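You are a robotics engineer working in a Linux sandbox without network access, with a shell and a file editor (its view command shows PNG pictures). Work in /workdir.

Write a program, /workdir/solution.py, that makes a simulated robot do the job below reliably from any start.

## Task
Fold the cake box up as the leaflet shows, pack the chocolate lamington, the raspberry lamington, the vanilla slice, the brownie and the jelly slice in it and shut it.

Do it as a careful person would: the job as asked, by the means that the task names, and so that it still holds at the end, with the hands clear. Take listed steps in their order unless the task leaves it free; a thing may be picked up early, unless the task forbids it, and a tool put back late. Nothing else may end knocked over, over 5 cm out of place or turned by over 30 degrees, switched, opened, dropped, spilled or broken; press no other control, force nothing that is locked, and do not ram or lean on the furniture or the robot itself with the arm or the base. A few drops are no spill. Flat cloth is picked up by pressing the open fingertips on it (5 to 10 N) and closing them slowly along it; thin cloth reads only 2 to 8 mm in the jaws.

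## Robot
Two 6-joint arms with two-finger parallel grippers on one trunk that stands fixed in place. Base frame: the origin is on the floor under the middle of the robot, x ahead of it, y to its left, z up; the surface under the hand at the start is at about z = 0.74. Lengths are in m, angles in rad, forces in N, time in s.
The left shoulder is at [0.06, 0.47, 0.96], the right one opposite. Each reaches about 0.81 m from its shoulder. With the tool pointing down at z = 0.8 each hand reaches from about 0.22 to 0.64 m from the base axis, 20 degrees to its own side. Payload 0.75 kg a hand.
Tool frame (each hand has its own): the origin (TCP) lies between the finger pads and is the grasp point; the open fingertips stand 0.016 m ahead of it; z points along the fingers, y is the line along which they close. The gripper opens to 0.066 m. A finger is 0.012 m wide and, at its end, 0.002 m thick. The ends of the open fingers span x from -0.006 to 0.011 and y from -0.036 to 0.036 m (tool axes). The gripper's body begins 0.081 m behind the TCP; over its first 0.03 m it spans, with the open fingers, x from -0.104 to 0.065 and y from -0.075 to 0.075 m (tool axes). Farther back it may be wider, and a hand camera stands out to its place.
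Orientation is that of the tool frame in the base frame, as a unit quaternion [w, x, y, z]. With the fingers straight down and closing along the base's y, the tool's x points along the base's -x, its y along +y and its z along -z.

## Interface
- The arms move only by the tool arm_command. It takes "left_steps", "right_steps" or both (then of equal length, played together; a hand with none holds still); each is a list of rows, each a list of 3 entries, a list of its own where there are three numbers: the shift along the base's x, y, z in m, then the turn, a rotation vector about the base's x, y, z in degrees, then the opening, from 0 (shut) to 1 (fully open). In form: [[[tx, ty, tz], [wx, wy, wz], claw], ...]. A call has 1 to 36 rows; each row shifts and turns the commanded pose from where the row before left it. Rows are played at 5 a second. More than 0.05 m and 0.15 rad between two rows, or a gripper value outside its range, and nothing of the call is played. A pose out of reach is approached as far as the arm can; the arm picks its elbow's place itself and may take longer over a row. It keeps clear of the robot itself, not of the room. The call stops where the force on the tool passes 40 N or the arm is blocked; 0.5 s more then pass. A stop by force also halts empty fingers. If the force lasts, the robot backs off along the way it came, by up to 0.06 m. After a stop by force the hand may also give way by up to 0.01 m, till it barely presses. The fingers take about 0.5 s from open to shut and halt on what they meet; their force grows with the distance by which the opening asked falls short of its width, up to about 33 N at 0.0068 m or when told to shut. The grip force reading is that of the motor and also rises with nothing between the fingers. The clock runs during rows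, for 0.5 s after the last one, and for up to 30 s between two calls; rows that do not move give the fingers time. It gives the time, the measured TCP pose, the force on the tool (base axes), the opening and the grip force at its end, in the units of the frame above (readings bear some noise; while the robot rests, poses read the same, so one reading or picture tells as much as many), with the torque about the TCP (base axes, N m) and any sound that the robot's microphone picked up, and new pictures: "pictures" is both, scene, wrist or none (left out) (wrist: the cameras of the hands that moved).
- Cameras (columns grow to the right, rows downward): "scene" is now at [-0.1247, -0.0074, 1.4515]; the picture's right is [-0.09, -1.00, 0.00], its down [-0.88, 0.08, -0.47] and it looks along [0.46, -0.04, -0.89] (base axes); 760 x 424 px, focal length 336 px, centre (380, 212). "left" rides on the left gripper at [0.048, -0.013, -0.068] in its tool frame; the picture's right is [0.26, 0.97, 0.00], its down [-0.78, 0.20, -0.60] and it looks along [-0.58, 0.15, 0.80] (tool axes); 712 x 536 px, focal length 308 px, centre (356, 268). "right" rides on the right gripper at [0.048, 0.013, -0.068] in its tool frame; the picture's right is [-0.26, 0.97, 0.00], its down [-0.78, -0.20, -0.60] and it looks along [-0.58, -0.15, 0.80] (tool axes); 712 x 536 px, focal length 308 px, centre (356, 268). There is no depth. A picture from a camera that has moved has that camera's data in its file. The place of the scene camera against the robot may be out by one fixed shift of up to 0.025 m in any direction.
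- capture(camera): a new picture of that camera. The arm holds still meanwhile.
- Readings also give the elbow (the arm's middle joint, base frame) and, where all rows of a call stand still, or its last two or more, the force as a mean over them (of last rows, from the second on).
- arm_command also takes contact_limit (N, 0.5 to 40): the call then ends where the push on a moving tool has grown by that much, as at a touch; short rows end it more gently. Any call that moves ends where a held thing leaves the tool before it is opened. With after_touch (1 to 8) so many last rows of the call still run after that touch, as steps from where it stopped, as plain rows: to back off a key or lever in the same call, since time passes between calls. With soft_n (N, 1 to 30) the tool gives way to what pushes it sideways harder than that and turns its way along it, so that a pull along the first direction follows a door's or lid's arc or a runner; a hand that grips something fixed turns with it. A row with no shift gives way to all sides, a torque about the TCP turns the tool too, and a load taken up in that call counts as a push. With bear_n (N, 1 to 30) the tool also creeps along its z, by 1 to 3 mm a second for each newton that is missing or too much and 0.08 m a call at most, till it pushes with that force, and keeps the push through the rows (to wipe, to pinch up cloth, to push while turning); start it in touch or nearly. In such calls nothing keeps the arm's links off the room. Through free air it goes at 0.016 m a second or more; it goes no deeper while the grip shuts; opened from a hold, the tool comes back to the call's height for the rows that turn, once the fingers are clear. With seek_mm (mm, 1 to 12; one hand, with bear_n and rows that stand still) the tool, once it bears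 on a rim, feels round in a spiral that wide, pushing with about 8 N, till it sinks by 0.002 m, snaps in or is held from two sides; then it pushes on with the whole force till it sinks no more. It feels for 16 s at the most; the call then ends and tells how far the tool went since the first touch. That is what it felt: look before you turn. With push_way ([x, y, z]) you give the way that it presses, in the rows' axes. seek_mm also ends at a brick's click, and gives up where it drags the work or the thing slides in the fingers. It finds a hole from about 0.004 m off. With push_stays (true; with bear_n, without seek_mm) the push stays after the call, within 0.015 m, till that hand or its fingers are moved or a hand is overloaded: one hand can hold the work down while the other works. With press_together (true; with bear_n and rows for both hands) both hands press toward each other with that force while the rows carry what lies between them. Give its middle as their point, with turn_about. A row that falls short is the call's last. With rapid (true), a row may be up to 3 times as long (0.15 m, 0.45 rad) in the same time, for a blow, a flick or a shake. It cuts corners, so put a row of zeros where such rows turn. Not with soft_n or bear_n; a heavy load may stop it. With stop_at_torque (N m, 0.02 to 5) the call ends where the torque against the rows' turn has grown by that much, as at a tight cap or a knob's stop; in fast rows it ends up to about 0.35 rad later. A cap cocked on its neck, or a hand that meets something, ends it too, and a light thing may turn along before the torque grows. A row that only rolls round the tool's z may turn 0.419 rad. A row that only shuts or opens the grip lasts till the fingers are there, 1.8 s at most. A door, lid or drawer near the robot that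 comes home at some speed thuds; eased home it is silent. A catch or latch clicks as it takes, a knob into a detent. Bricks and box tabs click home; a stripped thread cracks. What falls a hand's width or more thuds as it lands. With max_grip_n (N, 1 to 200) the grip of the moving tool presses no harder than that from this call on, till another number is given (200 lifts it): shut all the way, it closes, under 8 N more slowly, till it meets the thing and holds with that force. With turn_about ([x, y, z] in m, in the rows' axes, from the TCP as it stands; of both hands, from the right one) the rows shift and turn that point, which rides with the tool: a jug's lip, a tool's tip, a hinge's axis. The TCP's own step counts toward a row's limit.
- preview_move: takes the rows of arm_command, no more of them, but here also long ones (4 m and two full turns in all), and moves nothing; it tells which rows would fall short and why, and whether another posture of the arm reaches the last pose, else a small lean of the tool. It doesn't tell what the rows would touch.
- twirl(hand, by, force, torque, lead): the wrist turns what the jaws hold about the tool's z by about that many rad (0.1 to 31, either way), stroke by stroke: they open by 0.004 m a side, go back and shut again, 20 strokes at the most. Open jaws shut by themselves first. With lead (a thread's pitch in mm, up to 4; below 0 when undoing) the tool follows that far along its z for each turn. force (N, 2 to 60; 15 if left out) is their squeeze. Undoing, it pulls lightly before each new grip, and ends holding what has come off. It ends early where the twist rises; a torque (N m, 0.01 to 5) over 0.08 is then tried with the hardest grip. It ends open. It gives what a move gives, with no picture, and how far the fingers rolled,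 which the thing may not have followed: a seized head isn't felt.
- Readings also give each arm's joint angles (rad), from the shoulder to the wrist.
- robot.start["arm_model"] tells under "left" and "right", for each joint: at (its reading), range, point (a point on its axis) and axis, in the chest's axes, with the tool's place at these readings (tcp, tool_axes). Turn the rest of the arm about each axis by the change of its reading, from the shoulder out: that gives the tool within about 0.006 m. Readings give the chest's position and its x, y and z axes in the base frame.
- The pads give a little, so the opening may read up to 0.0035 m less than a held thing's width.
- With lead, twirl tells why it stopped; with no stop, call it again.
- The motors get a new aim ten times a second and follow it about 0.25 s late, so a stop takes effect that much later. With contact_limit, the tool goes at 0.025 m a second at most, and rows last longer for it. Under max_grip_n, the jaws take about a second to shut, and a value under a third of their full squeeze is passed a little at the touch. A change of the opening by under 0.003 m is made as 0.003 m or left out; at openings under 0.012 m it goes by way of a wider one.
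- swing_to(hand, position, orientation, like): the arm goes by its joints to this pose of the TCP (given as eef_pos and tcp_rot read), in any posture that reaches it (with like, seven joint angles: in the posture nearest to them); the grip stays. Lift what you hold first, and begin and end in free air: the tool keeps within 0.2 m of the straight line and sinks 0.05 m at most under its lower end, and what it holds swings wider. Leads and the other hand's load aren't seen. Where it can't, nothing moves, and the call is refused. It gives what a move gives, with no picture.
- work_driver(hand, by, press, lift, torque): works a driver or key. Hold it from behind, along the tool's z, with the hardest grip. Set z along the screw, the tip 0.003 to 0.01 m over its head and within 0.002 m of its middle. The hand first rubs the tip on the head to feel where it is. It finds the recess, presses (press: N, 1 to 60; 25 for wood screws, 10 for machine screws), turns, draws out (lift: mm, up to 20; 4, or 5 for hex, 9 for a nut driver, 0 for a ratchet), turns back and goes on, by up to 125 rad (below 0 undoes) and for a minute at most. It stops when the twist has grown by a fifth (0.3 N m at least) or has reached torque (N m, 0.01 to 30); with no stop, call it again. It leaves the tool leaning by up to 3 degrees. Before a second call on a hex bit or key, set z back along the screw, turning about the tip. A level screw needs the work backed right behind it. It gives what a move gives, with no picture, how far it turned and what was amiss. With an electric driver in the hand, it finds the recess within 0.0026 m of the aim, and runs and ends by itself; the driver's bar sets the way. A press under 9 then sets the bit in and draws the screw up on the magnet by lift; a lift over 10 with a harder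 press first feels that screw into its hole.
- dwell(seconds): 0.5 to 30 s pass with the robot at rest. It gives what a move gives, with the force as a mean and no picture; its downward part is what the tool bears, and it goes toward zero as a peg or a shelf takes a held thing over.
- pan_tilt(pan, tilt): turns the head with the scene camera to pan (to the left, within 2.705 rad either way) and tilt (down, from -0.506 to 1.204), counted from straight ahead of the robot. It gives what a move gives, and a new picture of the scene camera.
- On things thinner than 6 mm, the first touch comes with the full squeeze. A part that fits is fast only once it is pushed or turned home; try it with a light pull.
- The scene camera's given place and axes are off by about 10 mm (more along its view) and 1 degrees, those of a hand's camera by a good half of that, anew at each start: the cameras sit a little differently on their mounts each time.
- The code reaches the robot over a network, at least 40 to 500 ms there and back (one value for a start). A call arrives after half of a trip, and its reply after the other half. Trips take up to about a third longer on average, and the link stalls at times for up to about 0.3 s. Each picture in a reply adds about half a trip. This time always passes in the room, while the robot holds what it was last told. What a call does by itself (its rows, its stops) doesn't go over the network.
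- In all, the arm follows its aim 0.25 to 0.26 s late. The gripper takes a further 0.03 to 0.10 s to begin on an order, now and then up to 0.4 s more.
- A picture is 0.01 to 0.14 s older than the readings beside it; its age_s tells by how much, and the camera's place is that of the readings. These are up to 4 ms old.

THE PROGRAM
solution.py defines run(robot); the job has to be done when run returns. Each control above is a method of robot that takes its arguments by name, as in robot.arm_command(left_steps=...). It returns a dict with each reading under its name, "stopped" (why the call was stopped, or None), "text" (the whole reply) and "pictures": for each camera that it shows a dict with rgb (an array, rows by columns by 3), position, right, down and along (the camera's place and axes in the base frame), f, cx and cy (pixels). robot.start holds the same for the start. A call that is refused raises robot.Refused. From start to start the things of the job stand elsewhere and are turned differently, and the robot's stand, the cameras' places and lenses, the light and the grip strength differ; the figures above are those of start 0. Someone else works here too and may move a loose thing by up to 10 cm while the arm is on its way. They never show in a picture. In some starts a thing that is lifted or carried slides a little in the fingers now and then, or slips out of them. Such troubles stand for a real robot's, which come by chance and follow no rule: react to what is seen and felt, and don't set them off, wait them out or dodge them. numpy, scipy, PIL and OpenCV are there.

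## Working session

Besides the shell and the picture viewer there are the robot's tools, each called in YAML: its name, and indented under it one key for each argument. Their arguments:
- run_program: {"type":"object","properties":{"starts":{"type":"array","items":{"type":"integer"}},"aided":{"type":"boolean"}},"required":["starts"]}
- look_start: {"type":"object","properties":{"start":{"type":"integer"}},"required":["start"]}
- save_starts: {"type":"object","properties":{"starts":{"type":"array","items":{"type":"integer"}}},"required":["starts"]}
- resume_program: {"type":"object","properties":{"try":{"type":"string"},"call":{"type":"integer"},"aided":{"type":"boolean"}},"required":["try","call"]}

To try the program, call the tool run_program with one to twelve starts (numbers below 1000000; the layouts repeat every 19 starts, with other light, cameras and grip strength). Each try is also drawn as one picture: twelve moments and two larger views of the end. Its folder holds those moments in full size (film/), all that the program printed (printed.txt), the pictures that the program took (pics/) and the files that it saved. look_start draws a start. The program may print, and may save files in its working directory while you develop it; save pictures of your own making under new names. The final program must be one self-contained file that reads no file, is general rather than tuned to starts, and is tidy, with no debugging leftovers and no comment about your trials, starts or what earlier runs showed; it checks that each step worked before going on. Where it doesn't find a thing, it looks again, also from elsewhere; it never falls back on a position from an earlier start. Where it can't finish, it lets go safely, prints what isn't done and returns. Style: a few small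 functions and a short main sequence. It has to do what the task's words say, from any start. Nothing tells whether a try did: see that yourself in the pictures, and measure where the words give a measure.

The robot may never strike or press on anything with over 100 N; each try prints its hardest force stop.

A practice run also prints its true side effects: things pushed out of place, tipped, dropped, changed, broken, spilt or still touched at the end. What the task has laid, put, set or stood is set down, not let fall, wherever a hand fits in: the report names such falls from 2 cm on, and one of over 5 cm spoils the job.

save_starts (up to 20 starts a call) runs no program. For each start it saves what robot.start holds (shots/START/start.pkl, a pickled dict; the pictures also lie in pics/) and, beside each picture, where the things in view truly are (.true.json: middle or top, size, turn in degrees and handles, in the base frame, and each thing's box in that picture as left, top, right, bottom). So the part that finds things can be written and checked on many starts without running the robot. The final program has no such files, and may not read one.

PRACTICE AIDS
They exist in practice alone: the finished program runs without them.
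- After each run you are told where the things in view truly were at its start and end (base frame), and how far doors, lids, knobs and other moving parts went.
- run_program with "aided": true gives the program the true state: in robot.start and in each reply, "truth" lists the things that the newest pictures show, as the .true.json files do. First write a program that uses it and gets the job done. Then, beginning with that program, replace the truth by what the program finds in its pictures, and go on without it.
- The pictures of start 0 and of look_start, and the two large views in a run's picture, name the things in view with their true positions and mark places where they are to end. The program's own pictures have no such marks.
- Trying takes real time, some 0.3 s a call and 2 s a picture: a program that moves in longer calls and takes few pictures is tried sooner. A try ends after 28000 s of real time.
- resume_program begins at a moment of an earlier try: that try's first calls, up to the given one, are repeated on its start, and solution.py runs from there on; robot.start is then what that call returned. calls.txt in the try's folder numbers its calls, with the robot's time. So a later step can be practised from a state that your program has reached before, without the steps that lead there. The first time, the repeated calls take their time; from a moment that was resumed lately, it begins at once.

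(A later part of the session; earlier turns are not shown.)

```bash
cd /workdir && cat c4_fold.py c5_front.py c6_lid.py
```

```text
# ---------------------------------------------------------------- folding with one hand

class Jaws:
    """Poses of a hand that closes across a crease, in that crease's frame (x out along the flat panel, z up)."""

    def __init__(self, rig, frame, hand='left', camera_side=(-1, 1, 0)):
        self.rig, self.frame, self.hand = rig, frame, hand
        self.flip = np.sign(self.F[:3, 1] @ camera_side)

    @property
    def F(self):
        return self.frame()

    def at(self, x, z, lean=0., jaws=66., finger=0, y=0.):
        """Waypoint with the outer (1) or inner (-1) fingertip, or their middle (0), at x, y, z; the hand leans outward."""
        T = self.F @ shift(x, y, z) @ turn(Y, lean) @ shift(-finger * jaws / 2) @ turn(Z, -90 * self.flip) @ DOWN
        return T, jaws

    def tip(self, finger):
        return carry(inv(self.F) @ self.rig.tool(self.hand), finger * self.flip * self.rig.width(self.hand) / 2 * Y)

    def lean(self):
        z = (inv(self.F) @ self.rig.tool(self.hand))[:3, 2]
        return np.degrees(np.arctan2(-z[0], -z[2]))

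    def torque(self):
        return self.F[:3, 1] @ self.rig.now[self.hand + '_wrist_torque']

    def swept(self, x, z, lean, about, degrees):
        """The hand's poses, from where it is, as it shifts and leans about a point."""
        F, here = self.F, self.rig.tool(self.hand)
        about = self.tip(0) if about is None else np.asarray(about, float)
        return [F @ shift(x * u, 0, z * u) @ turn(Y, lean * u, about) @ inv(F) @ here
                for u in np.linspace(0, 1, int(abs(lean) / degrees - .01) + 2)]

    def step(self, x=0., z=0., lean=0., about=None, degrees=6., **options):
        """Shifts and leans the hand's aim, so that a push that it exerts is kept."""
        rig, hand = self.rig, self.hand
        way = [rig.arms[hand].forward(q)[0] for q in rig.solve(hand, self.swept(x, z, lean, about, degrees))]
        aim = nudge(rig.aim[hand], -rig.trim[hand])
        return rig.play({hand: [(nudge(aim, gap(way[0], T)), rig.jaws[hand]) for T in way[1:]]}, degrees=8, **options)

    def go(self, x=0., z=0., lean=0., about=None, degrees=6., **options):
        """Shifts and leans the hand from where it is."""
        jaws = self.rig.jaws[self.hand]
        return self.rig.move(self.hand, *[(T, jaws) for T in self.swept(x, z, lean, about, degrees)[1:]], degrees=8, **options)

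    def leave(self, mm=70.):
        """Draws the hand back along its fingers."""
        return self.go(mm * sin(self.lean()), mm * cos(self.lean()), mm=15)


def drag(rig, goal):
    """Slides the box to a pose on the table under two fingertips."""
    grasp, push = shift(0, 0, 3) @ DOWN, -15 * Z
    rig.travel('left', shift(z=60) @ rig.box() @ grasp)
    rig.look('left')
    rig.settle('left', shift(z=6) @ rig.box() @ grasp, 66, 2)
    here, d = rig.box() @ grasp, gap(rig.box(), goal)
    rig.move('left', (here, 66), (here, 66, push), mm=5)
    say(rig.st('left'))
    rub = .5 * push[2] * -np.r_[d[:2], 0] / (norm(d[:2]) + 10)
    rig.move('left', *[(nudge(here, u * d), 66, push + rub) for u in np.linspace(.1, 1, 10)])
    say(rig.st('left'))
    rig.disturbed(8, 3, rig.tool('left') @ inv(here))
    rig.move('left', (rig.tool('left'), 66), (shift(z=70) @ rig.tool('left'), 66))
    rig.look('left')
    say('drag', gap(goal, rig.box()))


def inward(rig, hand):
    """Which way along a crease the middle of the box lies."""
    return np.sign(carry(inv(hand.F), rig.box()[:3, 3])[1])


def pinch_ear(rig, ear):
    """Raises a flat ear a little: one fingertip holds the side down, the other lifts the ear's end by friction."""
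    hand = Jaws(rig, lambda: rig.hinge(ear))
    y = 4 * inward(rig, hand)
    rig.travel('left', *hand.at(64, 50, 5.5, finger=1, y=y))
    rig.look('left')
    rig.settle('left', *hand.at(62, 9, 5.5, finger=1, y=y))
    rig.look('left')
    rig.settle('left', *hand.at(60.5, 3.5, 5.5, finger=1, y=y))
    rig.press('left', *hand.at(60.5, 0, 5.5, finger=1, y=y), 22)
    least = hand.torque()
    say('pinch', rig.st('left', hand.F, hand.flip), f'L{hand.lean():.1f} T{least:.2f}', end='')
    for n in range(12):
        hand.step(lean=-(1.5 if n == 0 else .5))
        least = min(least, hand.torque())
        if hand.torque() > least + .45:
            break
    say(' n', n, rig.st('left', hand.F, hand.flip), f'L{hand.lean():.1f} T{hand.torque():.2f}')
    rig.grip('left', 0, 8)
    say(rig.st('left', hand.F, hand.flip), end='')
    hand.step(lean=-34, about=hand.tip(-1), degrees=6)
    say(rig.st('left', hand.F, hand.flip), end='')
    rig.grip('left', 66)
    hand.go(z=50, lean=30)
    rig.disturbed()
    say('=>', rig.A())


def raise_side(rig, side, ear, tilt=54):
    """Takes the raised ear edge to edge and bends the side up by it."""
    hand = Jaws(rig, lambda: rig.hinge(side))
    e = rig.angle(ear)
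    y = (93 + 35 * cos(e)) * np.sign((inv(hand.F) @ rig.hinge(ear))[1, 3])
    z = max(3, 35 * sin(e) - 4)
    rig.travel('left', *hand.at(27, z + 40, y=y), height=50)
    rig.look('left')
    rig.settle('left', *hand.at(27, z + 16, y=y))
    rig.settle('left', *hand.at(27, z, y=y))
    say('edge', rig.st('left', hand.F), end='')
    rig.grip('left', 0, 25)
    say(rig.st('left', hand.F), end='')
    hand.go(z=4, lean=-tilt, about=(0, 0, 0))
    say(rig.st('left', hand.F), end='')
    rig.now.update(rig.robot.dwell(seconds=5))
    hand.go(z=3, lean=.5 * tilt, about=(0, 0, 0))
    say(rig.st('left', hand.F), end='')
    rig.grip('left', 58)
    hand.leave(50)
    rig.disturbed()
    say('=>', rig.A())


def forked(hand, length, depth, angle, lean=None, jaws=0., out=0., back=0.):
    """Waypoint at which a panel at this angle has its edge so deep on the outer finger, and the jaws shut on it."""
    lean = min(12, 87 - angle) if lean is None else lean
    up, across, normal = (np.array([sin(a), cos(a)]) for a in (lean, lean + 90, -angle))
    edge = length * np.array([cos(angle), sin(angle)]) - 1.5 * normal
    tip = edge + (back - depth) * up + (out - .095 * depth) * across
    width = (3 + (edge - tip) @ normal) / sin(angle + lean)
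    return hand.at(*tip, lean, jaws or width, 1)[0], jaws


def fork(rig, hand, length, depth, start, end, hold):
    """Draws a panel whose edge lies on the outer finger into the jaws, bends it over and lets it come back."""
    rig.move('left', *[forked(hand, length, depth, a) for a in np.linspace(start, end, 18)], degrees=6, max_grip_n=200)
    say(rig.st('left', hand.F, hand.flip), end='')
    rig.wait(hold)
    rest = set_after(end - 4, hold)
    rig.move('left', *[forked(hand, length, depth, a, 87 - a) for a in np.linspace(end, rest, 10)[1:]], degrees=7)
    say(rig.st('left', hand.F, hand.flip), end='')
    return rest


def fold_side(rig, side, end=144, hold=30):
    """Catches the edge of a side that stands a little off the table, and folds it."""
    hand, start = Jaws(rig, lambda: rig.hinge(side)), rig.angle(side)
    depth = min(30, (53 * sin(start) - .5) / cos(12))
    jaws = min(66, depth / np.tan(np.radians(start + 12)) + 26)
    rig.travel('left', *forked(hand, 53, depth, start, 12, jaws, 8, depth + 25), height=50)
    rig.look('left')
    rig.settle('left', *forked(hand, 53, depth, start, 12, jaws, 6, depth + 8))
    rig.settle('left', *forked(hand, 53, depth, start, 12, jaws, 5, 2), tries=1)
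    rig.settle('left', *forked(hand, 53, depth, start, 12, jaws), tries=1)
    say(f'fold d{depth:.0f}', rig.st('left', hand.F, hand.flip), end='')
    rig.move('left', forked(hand, 53, depth, start, 12, jaws - 20), forked(hand, 53, depth, start), mm=3)
    say(rig.st('left', hand.F, hand.flip), end='')
    fork(rig, hand, 53, depth, start, end, hold)
    rig.grip('left', 36)
    hand.leave(depth + 30)
    rig.disturbed()
    say('=>', rig.A())


# ---------------------------------------------------------------- the front and the back

def take(rig, goal, jaws=30., height=90.):
    """Comes down on an upright wall with the left hand and grips it."""
    rig.travel('left', goal @ shift(z=-45), jaws, height)
    rig.settle('left', goal @ shift(z=-32), jaws, 1.5)
    rig.move('left', (goal, jaws))
    rig.grip('left', 0)


def shove(rig, goal):
    """Takes the box by a side and sets it down at this pose."""
    path = [nudge(rig.box(), u * gap(rig.box(), goal)) for u in np.linspace(0, 1, 5)]
    way = max(([T @ shift(x, 0, 32) @ turn(Z, yaw) @ DOWN for T in path] for x in (-90, 90) for yaw in (90, -90)),
              key=lambda way: rig.margin('left', way))
    take(rig, way[0])
    before = rig.tool('left')
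    rig.move('left', *[(shift(z=4) @ T, 0) for T in way], (way[-1], 0), mm=15)
    say('shove', rig.st('left'), end='')
    rig.disturbed(5, 2, rig.tool('left') @ inv(before))
    rig.grip('left', 30)
    rig.move('left', (shift(z=50) @ rig.tool('left'), 30), (shift(z=90) @ rig.tool('left'), 66), mm=20)
    rig.look('left')
    say(gap(goal, rig.box()), rig.A())


def fold_ear(rig, ear, end=138, hold=20, newtons=9):
    """Works the jaws like a compass: one fingertip pins the box down, the other sweeps the ear in."""
    sx, sy = np.sign(PANELS[ear][1])

    def at(angle, flip, push=0., off=0., up=0.):
        """The sweeping tip stands at this angle from the ear's flat place."""
        r, z = np.interp(angle, (0, 130, 150), (28, 31, 31)), np.interp(angle, (30, 80, 130), (8, 12, 27))
        pin, tip = (carry(rig.box(), (sx * (91.5 + off - v), sy * (93 + u), z + up))
                    for u, v, z in ((12, 63, 3), (r * cos(angle), r * sin(angle), z)))
        y = flip * (tip - pin) / norm(tip - pin)
        x = np.cross(Z, y) / norm(y[:2])
        lean = turn(Y, -flip * sx * sy * np.interp(angle, (90, 130), (24, 8)))
        return pose(np.c_[x, y, np.cross(x, y)], (pin + tip) / 2 + Z) @ lean, min(66, norm(tip - pin)), -push * Z

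    angles = np.linspace(-4, end, 14)
    flip = max((1, -1), key=lambda flip: rig.margin('left', [at(a, flip)[0] for a in angles[::4]]))
    say(flip, rig.margin('left', [at(a, flip)[0] for a in angles[::4]]))
    rig.travel('left', *at(-4, flip, 0, 22, 80)[:2])
    rig.look('left')
    rig.settle('left', *at(-4, flip, 0, 22, 55)[:2], tolerance=2)
    rig.settle('left', *at(-4, flip, 0, 10, 10)[:2], tries=1)
    rig.move('left', at(-4, flip, 0, 0, 6), at(-4, flip), at(-4, flip, newtons), mm=4)
    say('ear', rig.st('left'), end='')
    for i in range(0, 14, 5):
        rig.move('left', *[at(a, flip, newtons) for a in angles[i:i + 5]])
        say(rig.st('left'), end='')
    rig.now.update(rig.robot.dwell(seconds=hold))
    rig.move('left', *[at(a, flip, newtons / 2) for a in np.linspace(end, 48, 7)], at(48, flip, up=75))
    rig.disturbed()
    say('=>', rig.A())


def tip_over(rig, wall, end=87, hold=25, newtons=18):
    """Bends a flat wall up: holds the box by the top corner of a side and tips it over onto that wall."""
    F, side = rig.hinge(wall), 'left side'
    corner = carry(inv(F) @ rig.frames()[side], (-135.5, 85 * np.sign(PANELS[wall][1][1]), 0))
    grasp = shift(*corner) @ turn(Y, -33) @ turn(Z, 180) @ DOWN

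    def at(angle, push=0.):
        return F @ turn(Y, angle) @ grasp, 0, push * (.25 * sin(3 * min(angle, 60)) * F[:3, 0] - Z)

    say(rig.margin('left', [at(a)[0] for a in range(0, end, 11)]))
    take(rig, at(0)[0])
    say('tip', rig.st('left'), end='')
    rig.move('left', at(7), at(14))
    say(rig.st('left'), end='')
    push = rig.press('left', at(14)[0], 0, newtons)
    say(f'push {push:.0f}', rig.st('left'), end='')
    way = [at(a, push * np.interp(a, (35, 70), (1, .5))) for a in np.linspace(14, end, 13)]
    for i in range(0, 12, 3):
        rig.move('left', *way[i:i + 4], degrees=6)
        say(rig.st('left'), end='')
    rig.wait(hold)
    rig.move('left', *[at(a, 4 * a / end) for a in np.linspace(end, 0, 13)[1:]], degrees=8)
    say(rig.st('left'), end='')
    rig.grip('left', 30)
    rig.move('left', (rig.tool('left') @ shift(z=-60), 30))
    rig.disturbed()
    say('=>', rig.A())


ROLL = ('front wall', 'wall top', 'inner wall')


def on_roll(rig, angles, along, x=0.):
    """A point on the outside of the inner wall, so far from its crease, with the front's creases at these angles."""
    return carry(rig.bent(dict(zip(ROLL, angles)))['inner wall'], (x, -156.5 - along, -1.5))


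def crease_top(rig, low=44, end=-37, hold=20):
    """Takes the front wall's rim between the fingertips, with the inner wall deep in the jaws, and bends the wall top over."""
    hand = Jaws(rig, lambda: rig.hinge('front wall'), camera_side=(-1, 0, 0))

    def at(wall, lean, back=-2., push=0., jaws=0.):
        x, z = 53 * cos(wall) + back * sin(lean), 1.5 + 53 * sin(wall) + back * cos(lean)
        return *hand.at(x, z, lean, jaws), -push * Z

    start = rig.angle('front wall')
    rig.travel('left', *at(start, 90 - start, 85, jaws=66)[:2])
    rig.look('left')
    start = rig.angle('front wall')
    rig.settle('left', *at(start, 90 - start, 66, jaws=30)[:2])
    rig.settle('left', *at(start, 90 - start, jaws=30)[:2])
    rig.grip('left', 0, 14)
    say('top', rig.st('left'), end='')
    for way in np.linspace((start, 90 - start, -2, 2), (low, end, 4, 5), 15).reshape(3, 5, 4):
        rig.move('left', *[at(*a) for a in way], degrees=7)
        say(rig.st('left'), end='')
    rig.now.update(rig.robot.dwell(seconds=hold))
    rig.move('left', *[at(*a) for a in np.linspace((low, end, 4), (start, -10, 4), 7)[1:]], degrees=7)
    say(rig.st('left'), end='')
    rig.grip('left', 40)
    hand.leave(80)
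    rig.disturbed()
    say('=>', rig.A())


def lock_front(rig, slide=30, along=39):
    """Rolls the inner wall over the ears and down, with the other finger behind the front wall, and squeezes it home.

    The inner finger's back takes the wall's edge along. It overshoots, so that the box slides and the front wall stands up.
    """
    hand = Jaws(rig, lambda: rig.hinge('front wall'), camera_side=(-1, 0, 0))
    rest, ahead = np.array([rig.angle(name) for name in ROLL]), rig.box()[:3, 1]
    x, _, z = carry(inv(hand.F), on_roll(rig, rest, 49))
    first, level = np.array([x + 13, z - 6, -22]), np.array([-3 - along - slide, 66, 8])

    def rolling(slope):
        x, z = -7 - along * cos(slope) - 1.5 * sin(slope), 54.5 - along * sin(slope) + 1.5 * cos(slope)
        lean = 14 * cos(slope)
        jaws = min(66, (1.5 + 12 * cos(slope) ** 2 - x) / cos(lean))
        return *hand.at(x - slide - 3, z, lean, jaws, -1), 8 * (-Z * np.clip(1.6 - slope / 45, 0, 1) + (.3 - slope / 110) * ahead)

    rig.travel('left', *hand.at(*first + [12, 30, 0], finger=-1))
    rig.settle('left', *hand.at(*first + [4, 0, 0], finger=-1))
    say('lock', rig.st('left'), end='')
    for u in np.linspace(0, 1, 7)[1:]:
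        rig.move('left', (*hand.at(*first + np.array([u, min(1, 1.15 * u), u]) * (level - first), finger=-1), 2 * ahead - 3 * Z), mm=6)
        say(rig.st('left'), end='')
    for slope in (6, -12, 12, -6, 15, 30, 45, 60, 75, 90):
        rig.move('left', rolling(slope), mm=5)
        say(rig.st('left'), end='')
    for _ in range(5):
        rig.grip('left', 0)
        say(rig.st('left'), end='')
        if rig.width('left') < 11:
            break
        rig.grip('left', rig.width('left') + 6)
    clicked = False
    for lean in (-hand.lean() - 10, 14, -18):
        if not clicked:
            hand.step(z=-3 * rig.give('left'), lean=lean, degrees=3)
            clicked = 'click' in rig.now['text']
            say(rig.st('left'), end='')
    rig.move('left', hand.at(*hand.tip(0)[::2], 0, 0))
    rig.grip('left', 66)
    hand.leave(70)
    rig.disturbed()
    say('=>', rig.A())


def square(rig, side):
    """Pinches a side that has sagged outward upright again."""
    x = 93 * np.sign(PANELS[side][1][0])
    take(rig, max((rig.box() @ shift(x, 0, 34) @ turn(Z, yaw) @ DOWN for yaw in (90, -90)), key=lambda T: rig.margin('left', [T])), 44)
    rig.move('left', (rig.tool('left'), 30), (shift(z=60) @ rig.tool('left'), 30))
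    rig.disturbed(4, 2)
    say('square', rig.A())


# ---------------------------------------------------------------- the lid

def lifted(rig, degrees):
    """The motion that swings the lid up from the table about the back wall's foot."""
    F = rig.hinge('back wall')
    return turn(F[:3, 1], -degrees, F[:3, 3])


def rolled(hand, length, angle, push=0., slack=0., pin=35):
    """Waypoint at which the inner fingertip pins the lid down and the outer finger holds a flap at this angle."""
    lean = np.interp(angle, (70, 120, 140, 160), (-8, -34, -34, -26))
    edge = np.array([pin + length * cos(angle) + 1.5 * sin(angle), length * sin(angle) - 1.5 * cos(angle) - 1.5])
    on_edge = edge @ [cos(lean) - .095 * sin(lean), -sin(lean) - .095 * cos(lean)]
    on_back = (1.5 + pin * sin(angle) + 1.5 * cos(angle)) / sin(angle + lean)
    return *hand.at(-pin, 1.5, lean, slack + (on_edge if angle + lean < 85 else on_back), -1), -push * Z


def fold_flap(rig, flap, end=160, hold=15, newtons=20):
    """Folds a wing or the flap of the raised lid.

    With the outer finger under its edge, the inner fingertip takes the lid down to the table, where it is folded.
    """
    flat = rig.box() @ shift(z=1.5) @ flat_hinge(flap)
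    hand, start = Jaws(rig, lambda: flat), rig.angle('back wall') + rig.angle('lid')
    wing = 'wing' in flap
    length = 42 if wing else 44

    def hovering(slope, up=0., out=0.):
        tip = carry(lifted(rig, slope) @ flat, (length - 75 + out + .35 * slope * wing, 0, 1.5 + up))
        x, y, z = carry(inv(flat), tip)
        return hand.at(x, z, 35 - slope * (not wing), 66, -1, y)

    def room(flip):
        hand.flip = flip
        way = [hovering(start), hovering(landing), hand.at(21, 0, 28), hand.at(21, 0, 20)]
        return rig.margin('left', [w[0] for w in way + [forked(hand, length, 28, a) for a in range(45, 126, 8)]])

    landing = np.degrees(38 / (PANELS[flap][1][1] - 96.5 - 31 * (not wing)))
    hand.flip = max((1, -1), key=room)
    say(room(-hand.flip), room(-hand.flip), hand.flip)
    rig.travel('left', *hovering(start, 60, 30), height=180)
    rig.look('left')
    flat = rig.box() @ shift(z=1.5) @ flat_hinge(flap)
    rig.settle('left', *hovering(start, 12, 26))
    rig.settle('left', *hovering(start, 5, 2), tries=1)
    say('curl', rig.st('left'), end='')
    rig.move('left', *[hovering(slope) for slope in np.linspace(start, landing, 6)], degrees=6)
    say(rig.st('left'), end='')
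    for lean, jaws in ((35, 56), (30, 46), (22, 38), (12, 32)):
        rig.move('left', (*hand.at(length - 21, -1, lean, jaws, 1), -4 * Z), mm=4)
        say(rig.st('left'), end='')
    rest = fork(rig, hand, length, 28, 45, 126, 0)
    x, _, z = hand.tip(0)
    flat = flat @ shift(x - z * np.tan(np.radians(hand.lean())))
    say(x,z,hand.lean())
    rig.move('left', rolled(hand, length, rest, slack=5), mm=5)
    say(rig.st('left'), end='')
    push = rig.press('left', *rolled(hand, length, rest, slack=5)[:2], newtons)
    say(rig.st('left'), end='')
    way = [rolled(hand, length, a, push) for a in np.linspace(rest, end, 13)]
    for i in range(0, 12, 3):
        rig.move('left', *way[i:i + 4])
        say(rig.st('left'), end='')
    rig.wait(hold)
    rig.move('left', *way[-2:4:-2], rolled(hand, length, 80, slack=5), degrees=7)
    say(rig.st('left'), end='')
    grasp = hand.at(0, 18, 0)[0]
    rig.move('left', (grasp, 24), (grasp, 0), max_grip_n=15)
    rig.move('left', *[(lifted(rig, slope) @ grasp, 0) for slope in np.linspace(0, start, 6)], degrees=7)
    say(rig.st('left'), end='')
    rig.grip('left', 40)
    rig.move('left', (rig.tool('left') @ shift(z=-70), 40), mm=15)
    rig.disturbed()
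    say('=>', rig.A())
```

```bash
cd /workdir && cat dev.py exp.py mk.py r.sh f.sh t8.py t9.py
```

```text
# ================================================================ development only
import pickle, base64, time
np.set_printoptions(precision=1, suppress=True, linewidth=200)
SHORT = dict(zip(CREASES, 'RS LS RFE LFE RBE LBE FW WT IW BW LID FL RW LW'.split()))
KEEP = ('x', 'P', 'aim', 'trim', 'going', 'jaws', 'mount')


class Spy:
    def __init__(s, robot, n0, T):
        s.r, s.n, s.T, s.start, s.Refused, s.log, s.rig = robot, n0, T, robot.start, robot.Refused, {}, None
        s.take(robot.start)

    def take(s, r):
        for t in r.get('truth', []): s.T[t['name']] = t

    def __getattr__(s, name):
        def call(**k):
            if s.rig: s.rig.snap()
            r = getattr(s.r, name)(**k); s.n += 1; s.take(r)
            for l in r['text'].split('\n'):
                if l.strip() and not l.startswith(('taken', 'time_s', 'left_', 'right_', 'chest', 'head pan', 'left joints allow', 'right joints allow', 'stops so far', 'picture')):
                    print(f'  [{s.n}] ' + l.replace('hand out of reach, approached as far as the arm can', 'OOR')[:120])
            return r
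        return call


class Dev(Rig):
    def __init__(s, robot, pin=True):
        st = pickle.loads(base64.b64decode(RESUME)) if RESUME else None
        spy = Spy(robot, st['n'] if st else 0, st['T'] if st else {})
        s.pin, s.looks, s.score = pin, [], 0
        if st:
            spy.start = {**st['now'], **robot.start, 'arm_model': st['now']['arm_model'], 'chest position': st['now']['chest position']}
        super().__init__(spy); spy.rig = s; s.spy = spy
        if st: s.__dict__.update(st['state'])

    def snap(s):
        extra = {k: v for k, v in s.__dict__.items() if k in KEEP or k in getattr(Rig, 'MORE', ())}
        now = {k: v for k, v in s.now.items() if k not in ('pictures', 'truth', 'text')}
        now.update({k: s.spy.start[k] for k in ('arm_model', 'chest position')})
        s.spy.log[s.spy.n] = pickle.dumps(dict(n=s.spy.n, T=s.spy.T, now=now, state=extra))

    def play(s, *a, **k):
        s.snap(); keep = s.spy.rig; s.spy.rig = None
        try: return super().play(*a, **k)
        finally: s.spy.rig = keep

    def truth(s):
        T = s.spy.T; b = T['cake box']
        return np.r_[1000 * (np.array(b['centre']) - [0, 0, .7415]), b['yaw']], np.array([T.get('cake box ' + c, {'now': 0})['now'] for c in CREASES])

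    def A(s):
        return ' '.join(f'{SHORT[c]}={a:.0f}' for c, a in zip(CREASES, s.truth()[1]) if abs(a) > 1.5)

    def st(s, hand, F=None, k=0):
        F = s.box() if F is None else F; p = carry(inv(F) @ s.tool(hand), [0, k * s.width(hand) / 2, 0]); f = F[:3, :3].T @ s.force(hand)
        b = s.truth()[0]; d = carry(inv(s.box()), b[:3])
        return (f' [{s.spy.n}]({p[0]:.0f},{p[1]:.0f},{p[2]:.0f} w{s.width(hand):.0f} g{s.squeeze(hand):.0f} F{f[0]:.0f},{f[1]:.0f},{f[2]:.0f}'
                f' b{d[0]:.0f},{d[1]:.0f},{b[2]:.0f} y{b[3] - s.x[BOX][5]:.0f} {s.A()})')

    def capture(s, camera):
        p = super().capture(camera)
        s.looks.append(dict(n=s.spy.n, camera=camera, x=s.x.copy(), P=s.P.copy(), mount=dict(s.mount), now={k: v for k, v in s.now.items() if k not in ('text', 'truth')}, T=dict(s.spy.T)))
        s.looks[-1]['now']['pictures'] = {camera: s.now['pictures'][camera]}
        return p

    def use_truth(s):
        b, a = s.truth()
        for i, v, sp in zip((0, 1, 5), b[[0, 1, 3]], (6, 6, 2)): s.forget(BOX.start + i, v, sp)
        for c, v in zip(CREASES, a): s.expect(c, v, .5)

    def look(s, camera, *a, **k):
        if not s.pin:
            p = super().look(camera, *a, **k)
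        else:
            p = s.capture(camera)
            b, a = s.truth(); s.disturbed(1, .3)
            if abs(b[:2] - s.x[BOX][:2]).max() > 25 or abs(b[3] - s.x[BOX][5]) > 8: s.use_truth()
            for c, v in zip(CREASES, a): s.expect(c, v, .5)
            s.x, s.P, s.score = s.fit(p, s.x)
        im = np.ascontiguousarray(np.clip(p.rgb[..., ::-1], 0, 255).astype(np.uint8)); cam = s.camera(p)
        for name, T in s.frames().items():
            O = np.array(PANELS[name][3], float); O = carry(T, np.c_[O, np.zeros(len(O))])
            for a_, b_ in zip(O, np.roll(O, -1, 0)):
                uv, z = p.project(cam, np.linspace(a_, b_, 12)); uv = uv[z > 15]
                if len(uv) > 1: cv2.polylines(im, [np.round(uv * 16).astype(np.int32)], False, (255, 0, 255), 1, cv2.LINE_AA, shift=4)
        cv2.imwrite(f'see_{s.spy.n:03d}_{camera}.jpg', im)
        return p

    def done(s):
        s.snap(); pickle.dump(s.spy.log, open('states.pkl', 'wb')); pickle.dump((s.spy.start['arm_model'], s.looks), open('looks.pkl', 'wb'))


def run(robot):
    rig = Dev(robot); t0 = time.time(); print(time.strftime('%X'))
    try: trial(rig)
    except Failed as e: print('FAILED', e)
    finally: rig.done(); print('real', round(time.time() - t0), 'calls', rig.spy.n)



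LEVEL = 1
def say(*a, level=1, **k):
    if level <= LEVEL: print(*a, **k)

def trial(rig):
    import re
    first = True
    for y in (300, 470, 600):
      for name, R in (('railx L0', turn(Z,-90)@DOWN), ('railx L20', turn(Y,-20)@turn(Z,-90)@DOWN), ('railx L35', turn(Y,-35)@turn(Z,-90)@DOWN), ('railx L35 yaw-20', turn(Z,-20)@turn(Y,-35)@turn(Z,-90)@DOWN), ('raily L0', DOWN), ('raily L20', turn(Y,-20)@DOWN), ('side35', turn(X,-35)@DOWN)):
        out = []
        for z in (5, 60, 120, 200):
            here = rig.aim['left'] @ inv(TIPS); T = shift(440 if 'L35' not in name else 400, y, z) @ R @ inv(TIPS)
            d = gap(here, T)
            rows = [[list(d[:3]/1000), list(d[3:]), 1.]] + [[[-.008,0,0],[0,0,0],1.]]*35
            t = rig.robot.r.preview_move(left_steps=rows)['text']
            if first: print(t[:600]); first = False
            m = re.search(r'rows? (\d+)', t)
            why = re.search(r'\(row \d+: ([^;]*)', t)
            out.append(f"{(440 if 'L35' not in name else 400)-8*(int(m.group(1))-1) if m else 0} {why.group(1)[-18:] if why else ''}")
        print(y, name, out)
# usage: mk.py [run call]   builds solution.py for experiments (optionally with the state of an earlier try)
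import sys,glob,pickle,base64
st=''
if len(sys.argv)>2:
    d=glob.glob(f'runs/{int(sys.argv[1]):03d}_*')[0]; st=base64.b64encode(pickle.load(open(d+'/states.pkl','rb'))[int(sys.argv[2])]).decode(); print(d)
s=''.join(open(f).read() for f in sorted(glob.glob('c[0-9]_*.py')))
open('solution.py','w').write(s+f'\nRESUME={st!r}\n'+open('dev.py').read()+open('exp.py').read())
import solution
d=$(ls -d runs/* | tail -1); echo $d; cat $d/printed.txt | sh f.sh "${1:-XX}" | cut -c1-${2:-130}
sed 's/ \[/\n[/g' | sed -E "s/(${1:-LBE})=-?[0-9]+ ?//g" | grep -v '^ *$' | cut -c1-200
exec(open('sim.py').read())
LEVEL=1
DONE=dict(RS=88,LS=88,RFE=90,LFE=90,FW=90,WT=90,IW=90,RBE=77,LBE=71)
def short(s):
    import re
    return re.sub(r'(RS|LS|RFE|LFE|FW|WT|IW)=-?\d+ ?','',s)
if sys.argv[1]=='tip':
  for mut in (.35,.5):
    sim=Sim((385,320,0),DONE,pad=3.5,mut=mut); rig=Off(sim)
    tip_over(rig,'back wall'); print(sim.peak)
elif sys.argv[1]=='ear':
    sim=Sim((385,320,0),dict(DONE,RBE=0,LBE=0),pad=3.5); rig=Off(sim)
    fold_ear(rig,'right back ear'); fold_ear(rig,'left back ear'); rig.look(); tip_over(rig,'back wall'); print(sim.peak)
else:
    sim=Sim(eval(sys.argv[2]),dict(DONE,RBE=90,LBE=90,BW=47),pad=3.5); sim.wait(2); rig=Off(sim); rig.shots=True
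    F=rig.box()@flat_hinge(sys.argv[1]); sim.view=(heading(F[:3,0]),0); sim.zoom=2.4; sim.centre=F[:3,3]+40*Z; sim.size=(380,240); sim.hide=NAMES[:10]
    fold_flap(rig,sys.argv[1]); print(sim.peak); sim.film()
exec(open('sim.py').read())
DONE=dict(RS=88,LS=88,RFE=90,LFE=90,FW=90,WT=90,IW=90,RBE=90,LBE=90,BW=47)
sim=Sim((380,300,0),DONE); rig=Off(sim)
import time;t=time.time()
for flap in ('right lid wing','left lid wing'):
  print(flap)
  for y in (200,280,360):
   for yaw in (-35,-25,-12,0,12,25):
    row=[]
    for x in (340,370,400,430,460):
        rig.x[BOX][[0,1,5]]=x,y,yaw
        flat = rig.box() @ shift(z=1.5) @ flat_hinge(flap); hand=Jaws(rig,lambda:flat); length=42
        def hovering(slope, up=0., out=0.): T=hand.at(length - 75 + out, 1.5 + up, 35, 66, -1)[0]; pin=carry(flat,(length-75+out,0,1.5+up)); return shift(*carry(lifted(rig, slope),pin)-pin) @ T, 66
        r=[]
        for hand.flip in (1,-1):
            r.append(rig.margin('left',[w[0] for w in [hovering(35,60,34),hovering(35),hovering(13),hand.at(21,0,28),hand.at(21,0,20)]+[forked(hand,42,28,a) for a in range(45,127,8)]],alone=True))
        row.append('%4.0f%4.0f'%tuple(r))
    print(y,'%3d'%yaw,' |'.join(row))
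print(time.time()-t, rig.arms['left'].range)
```

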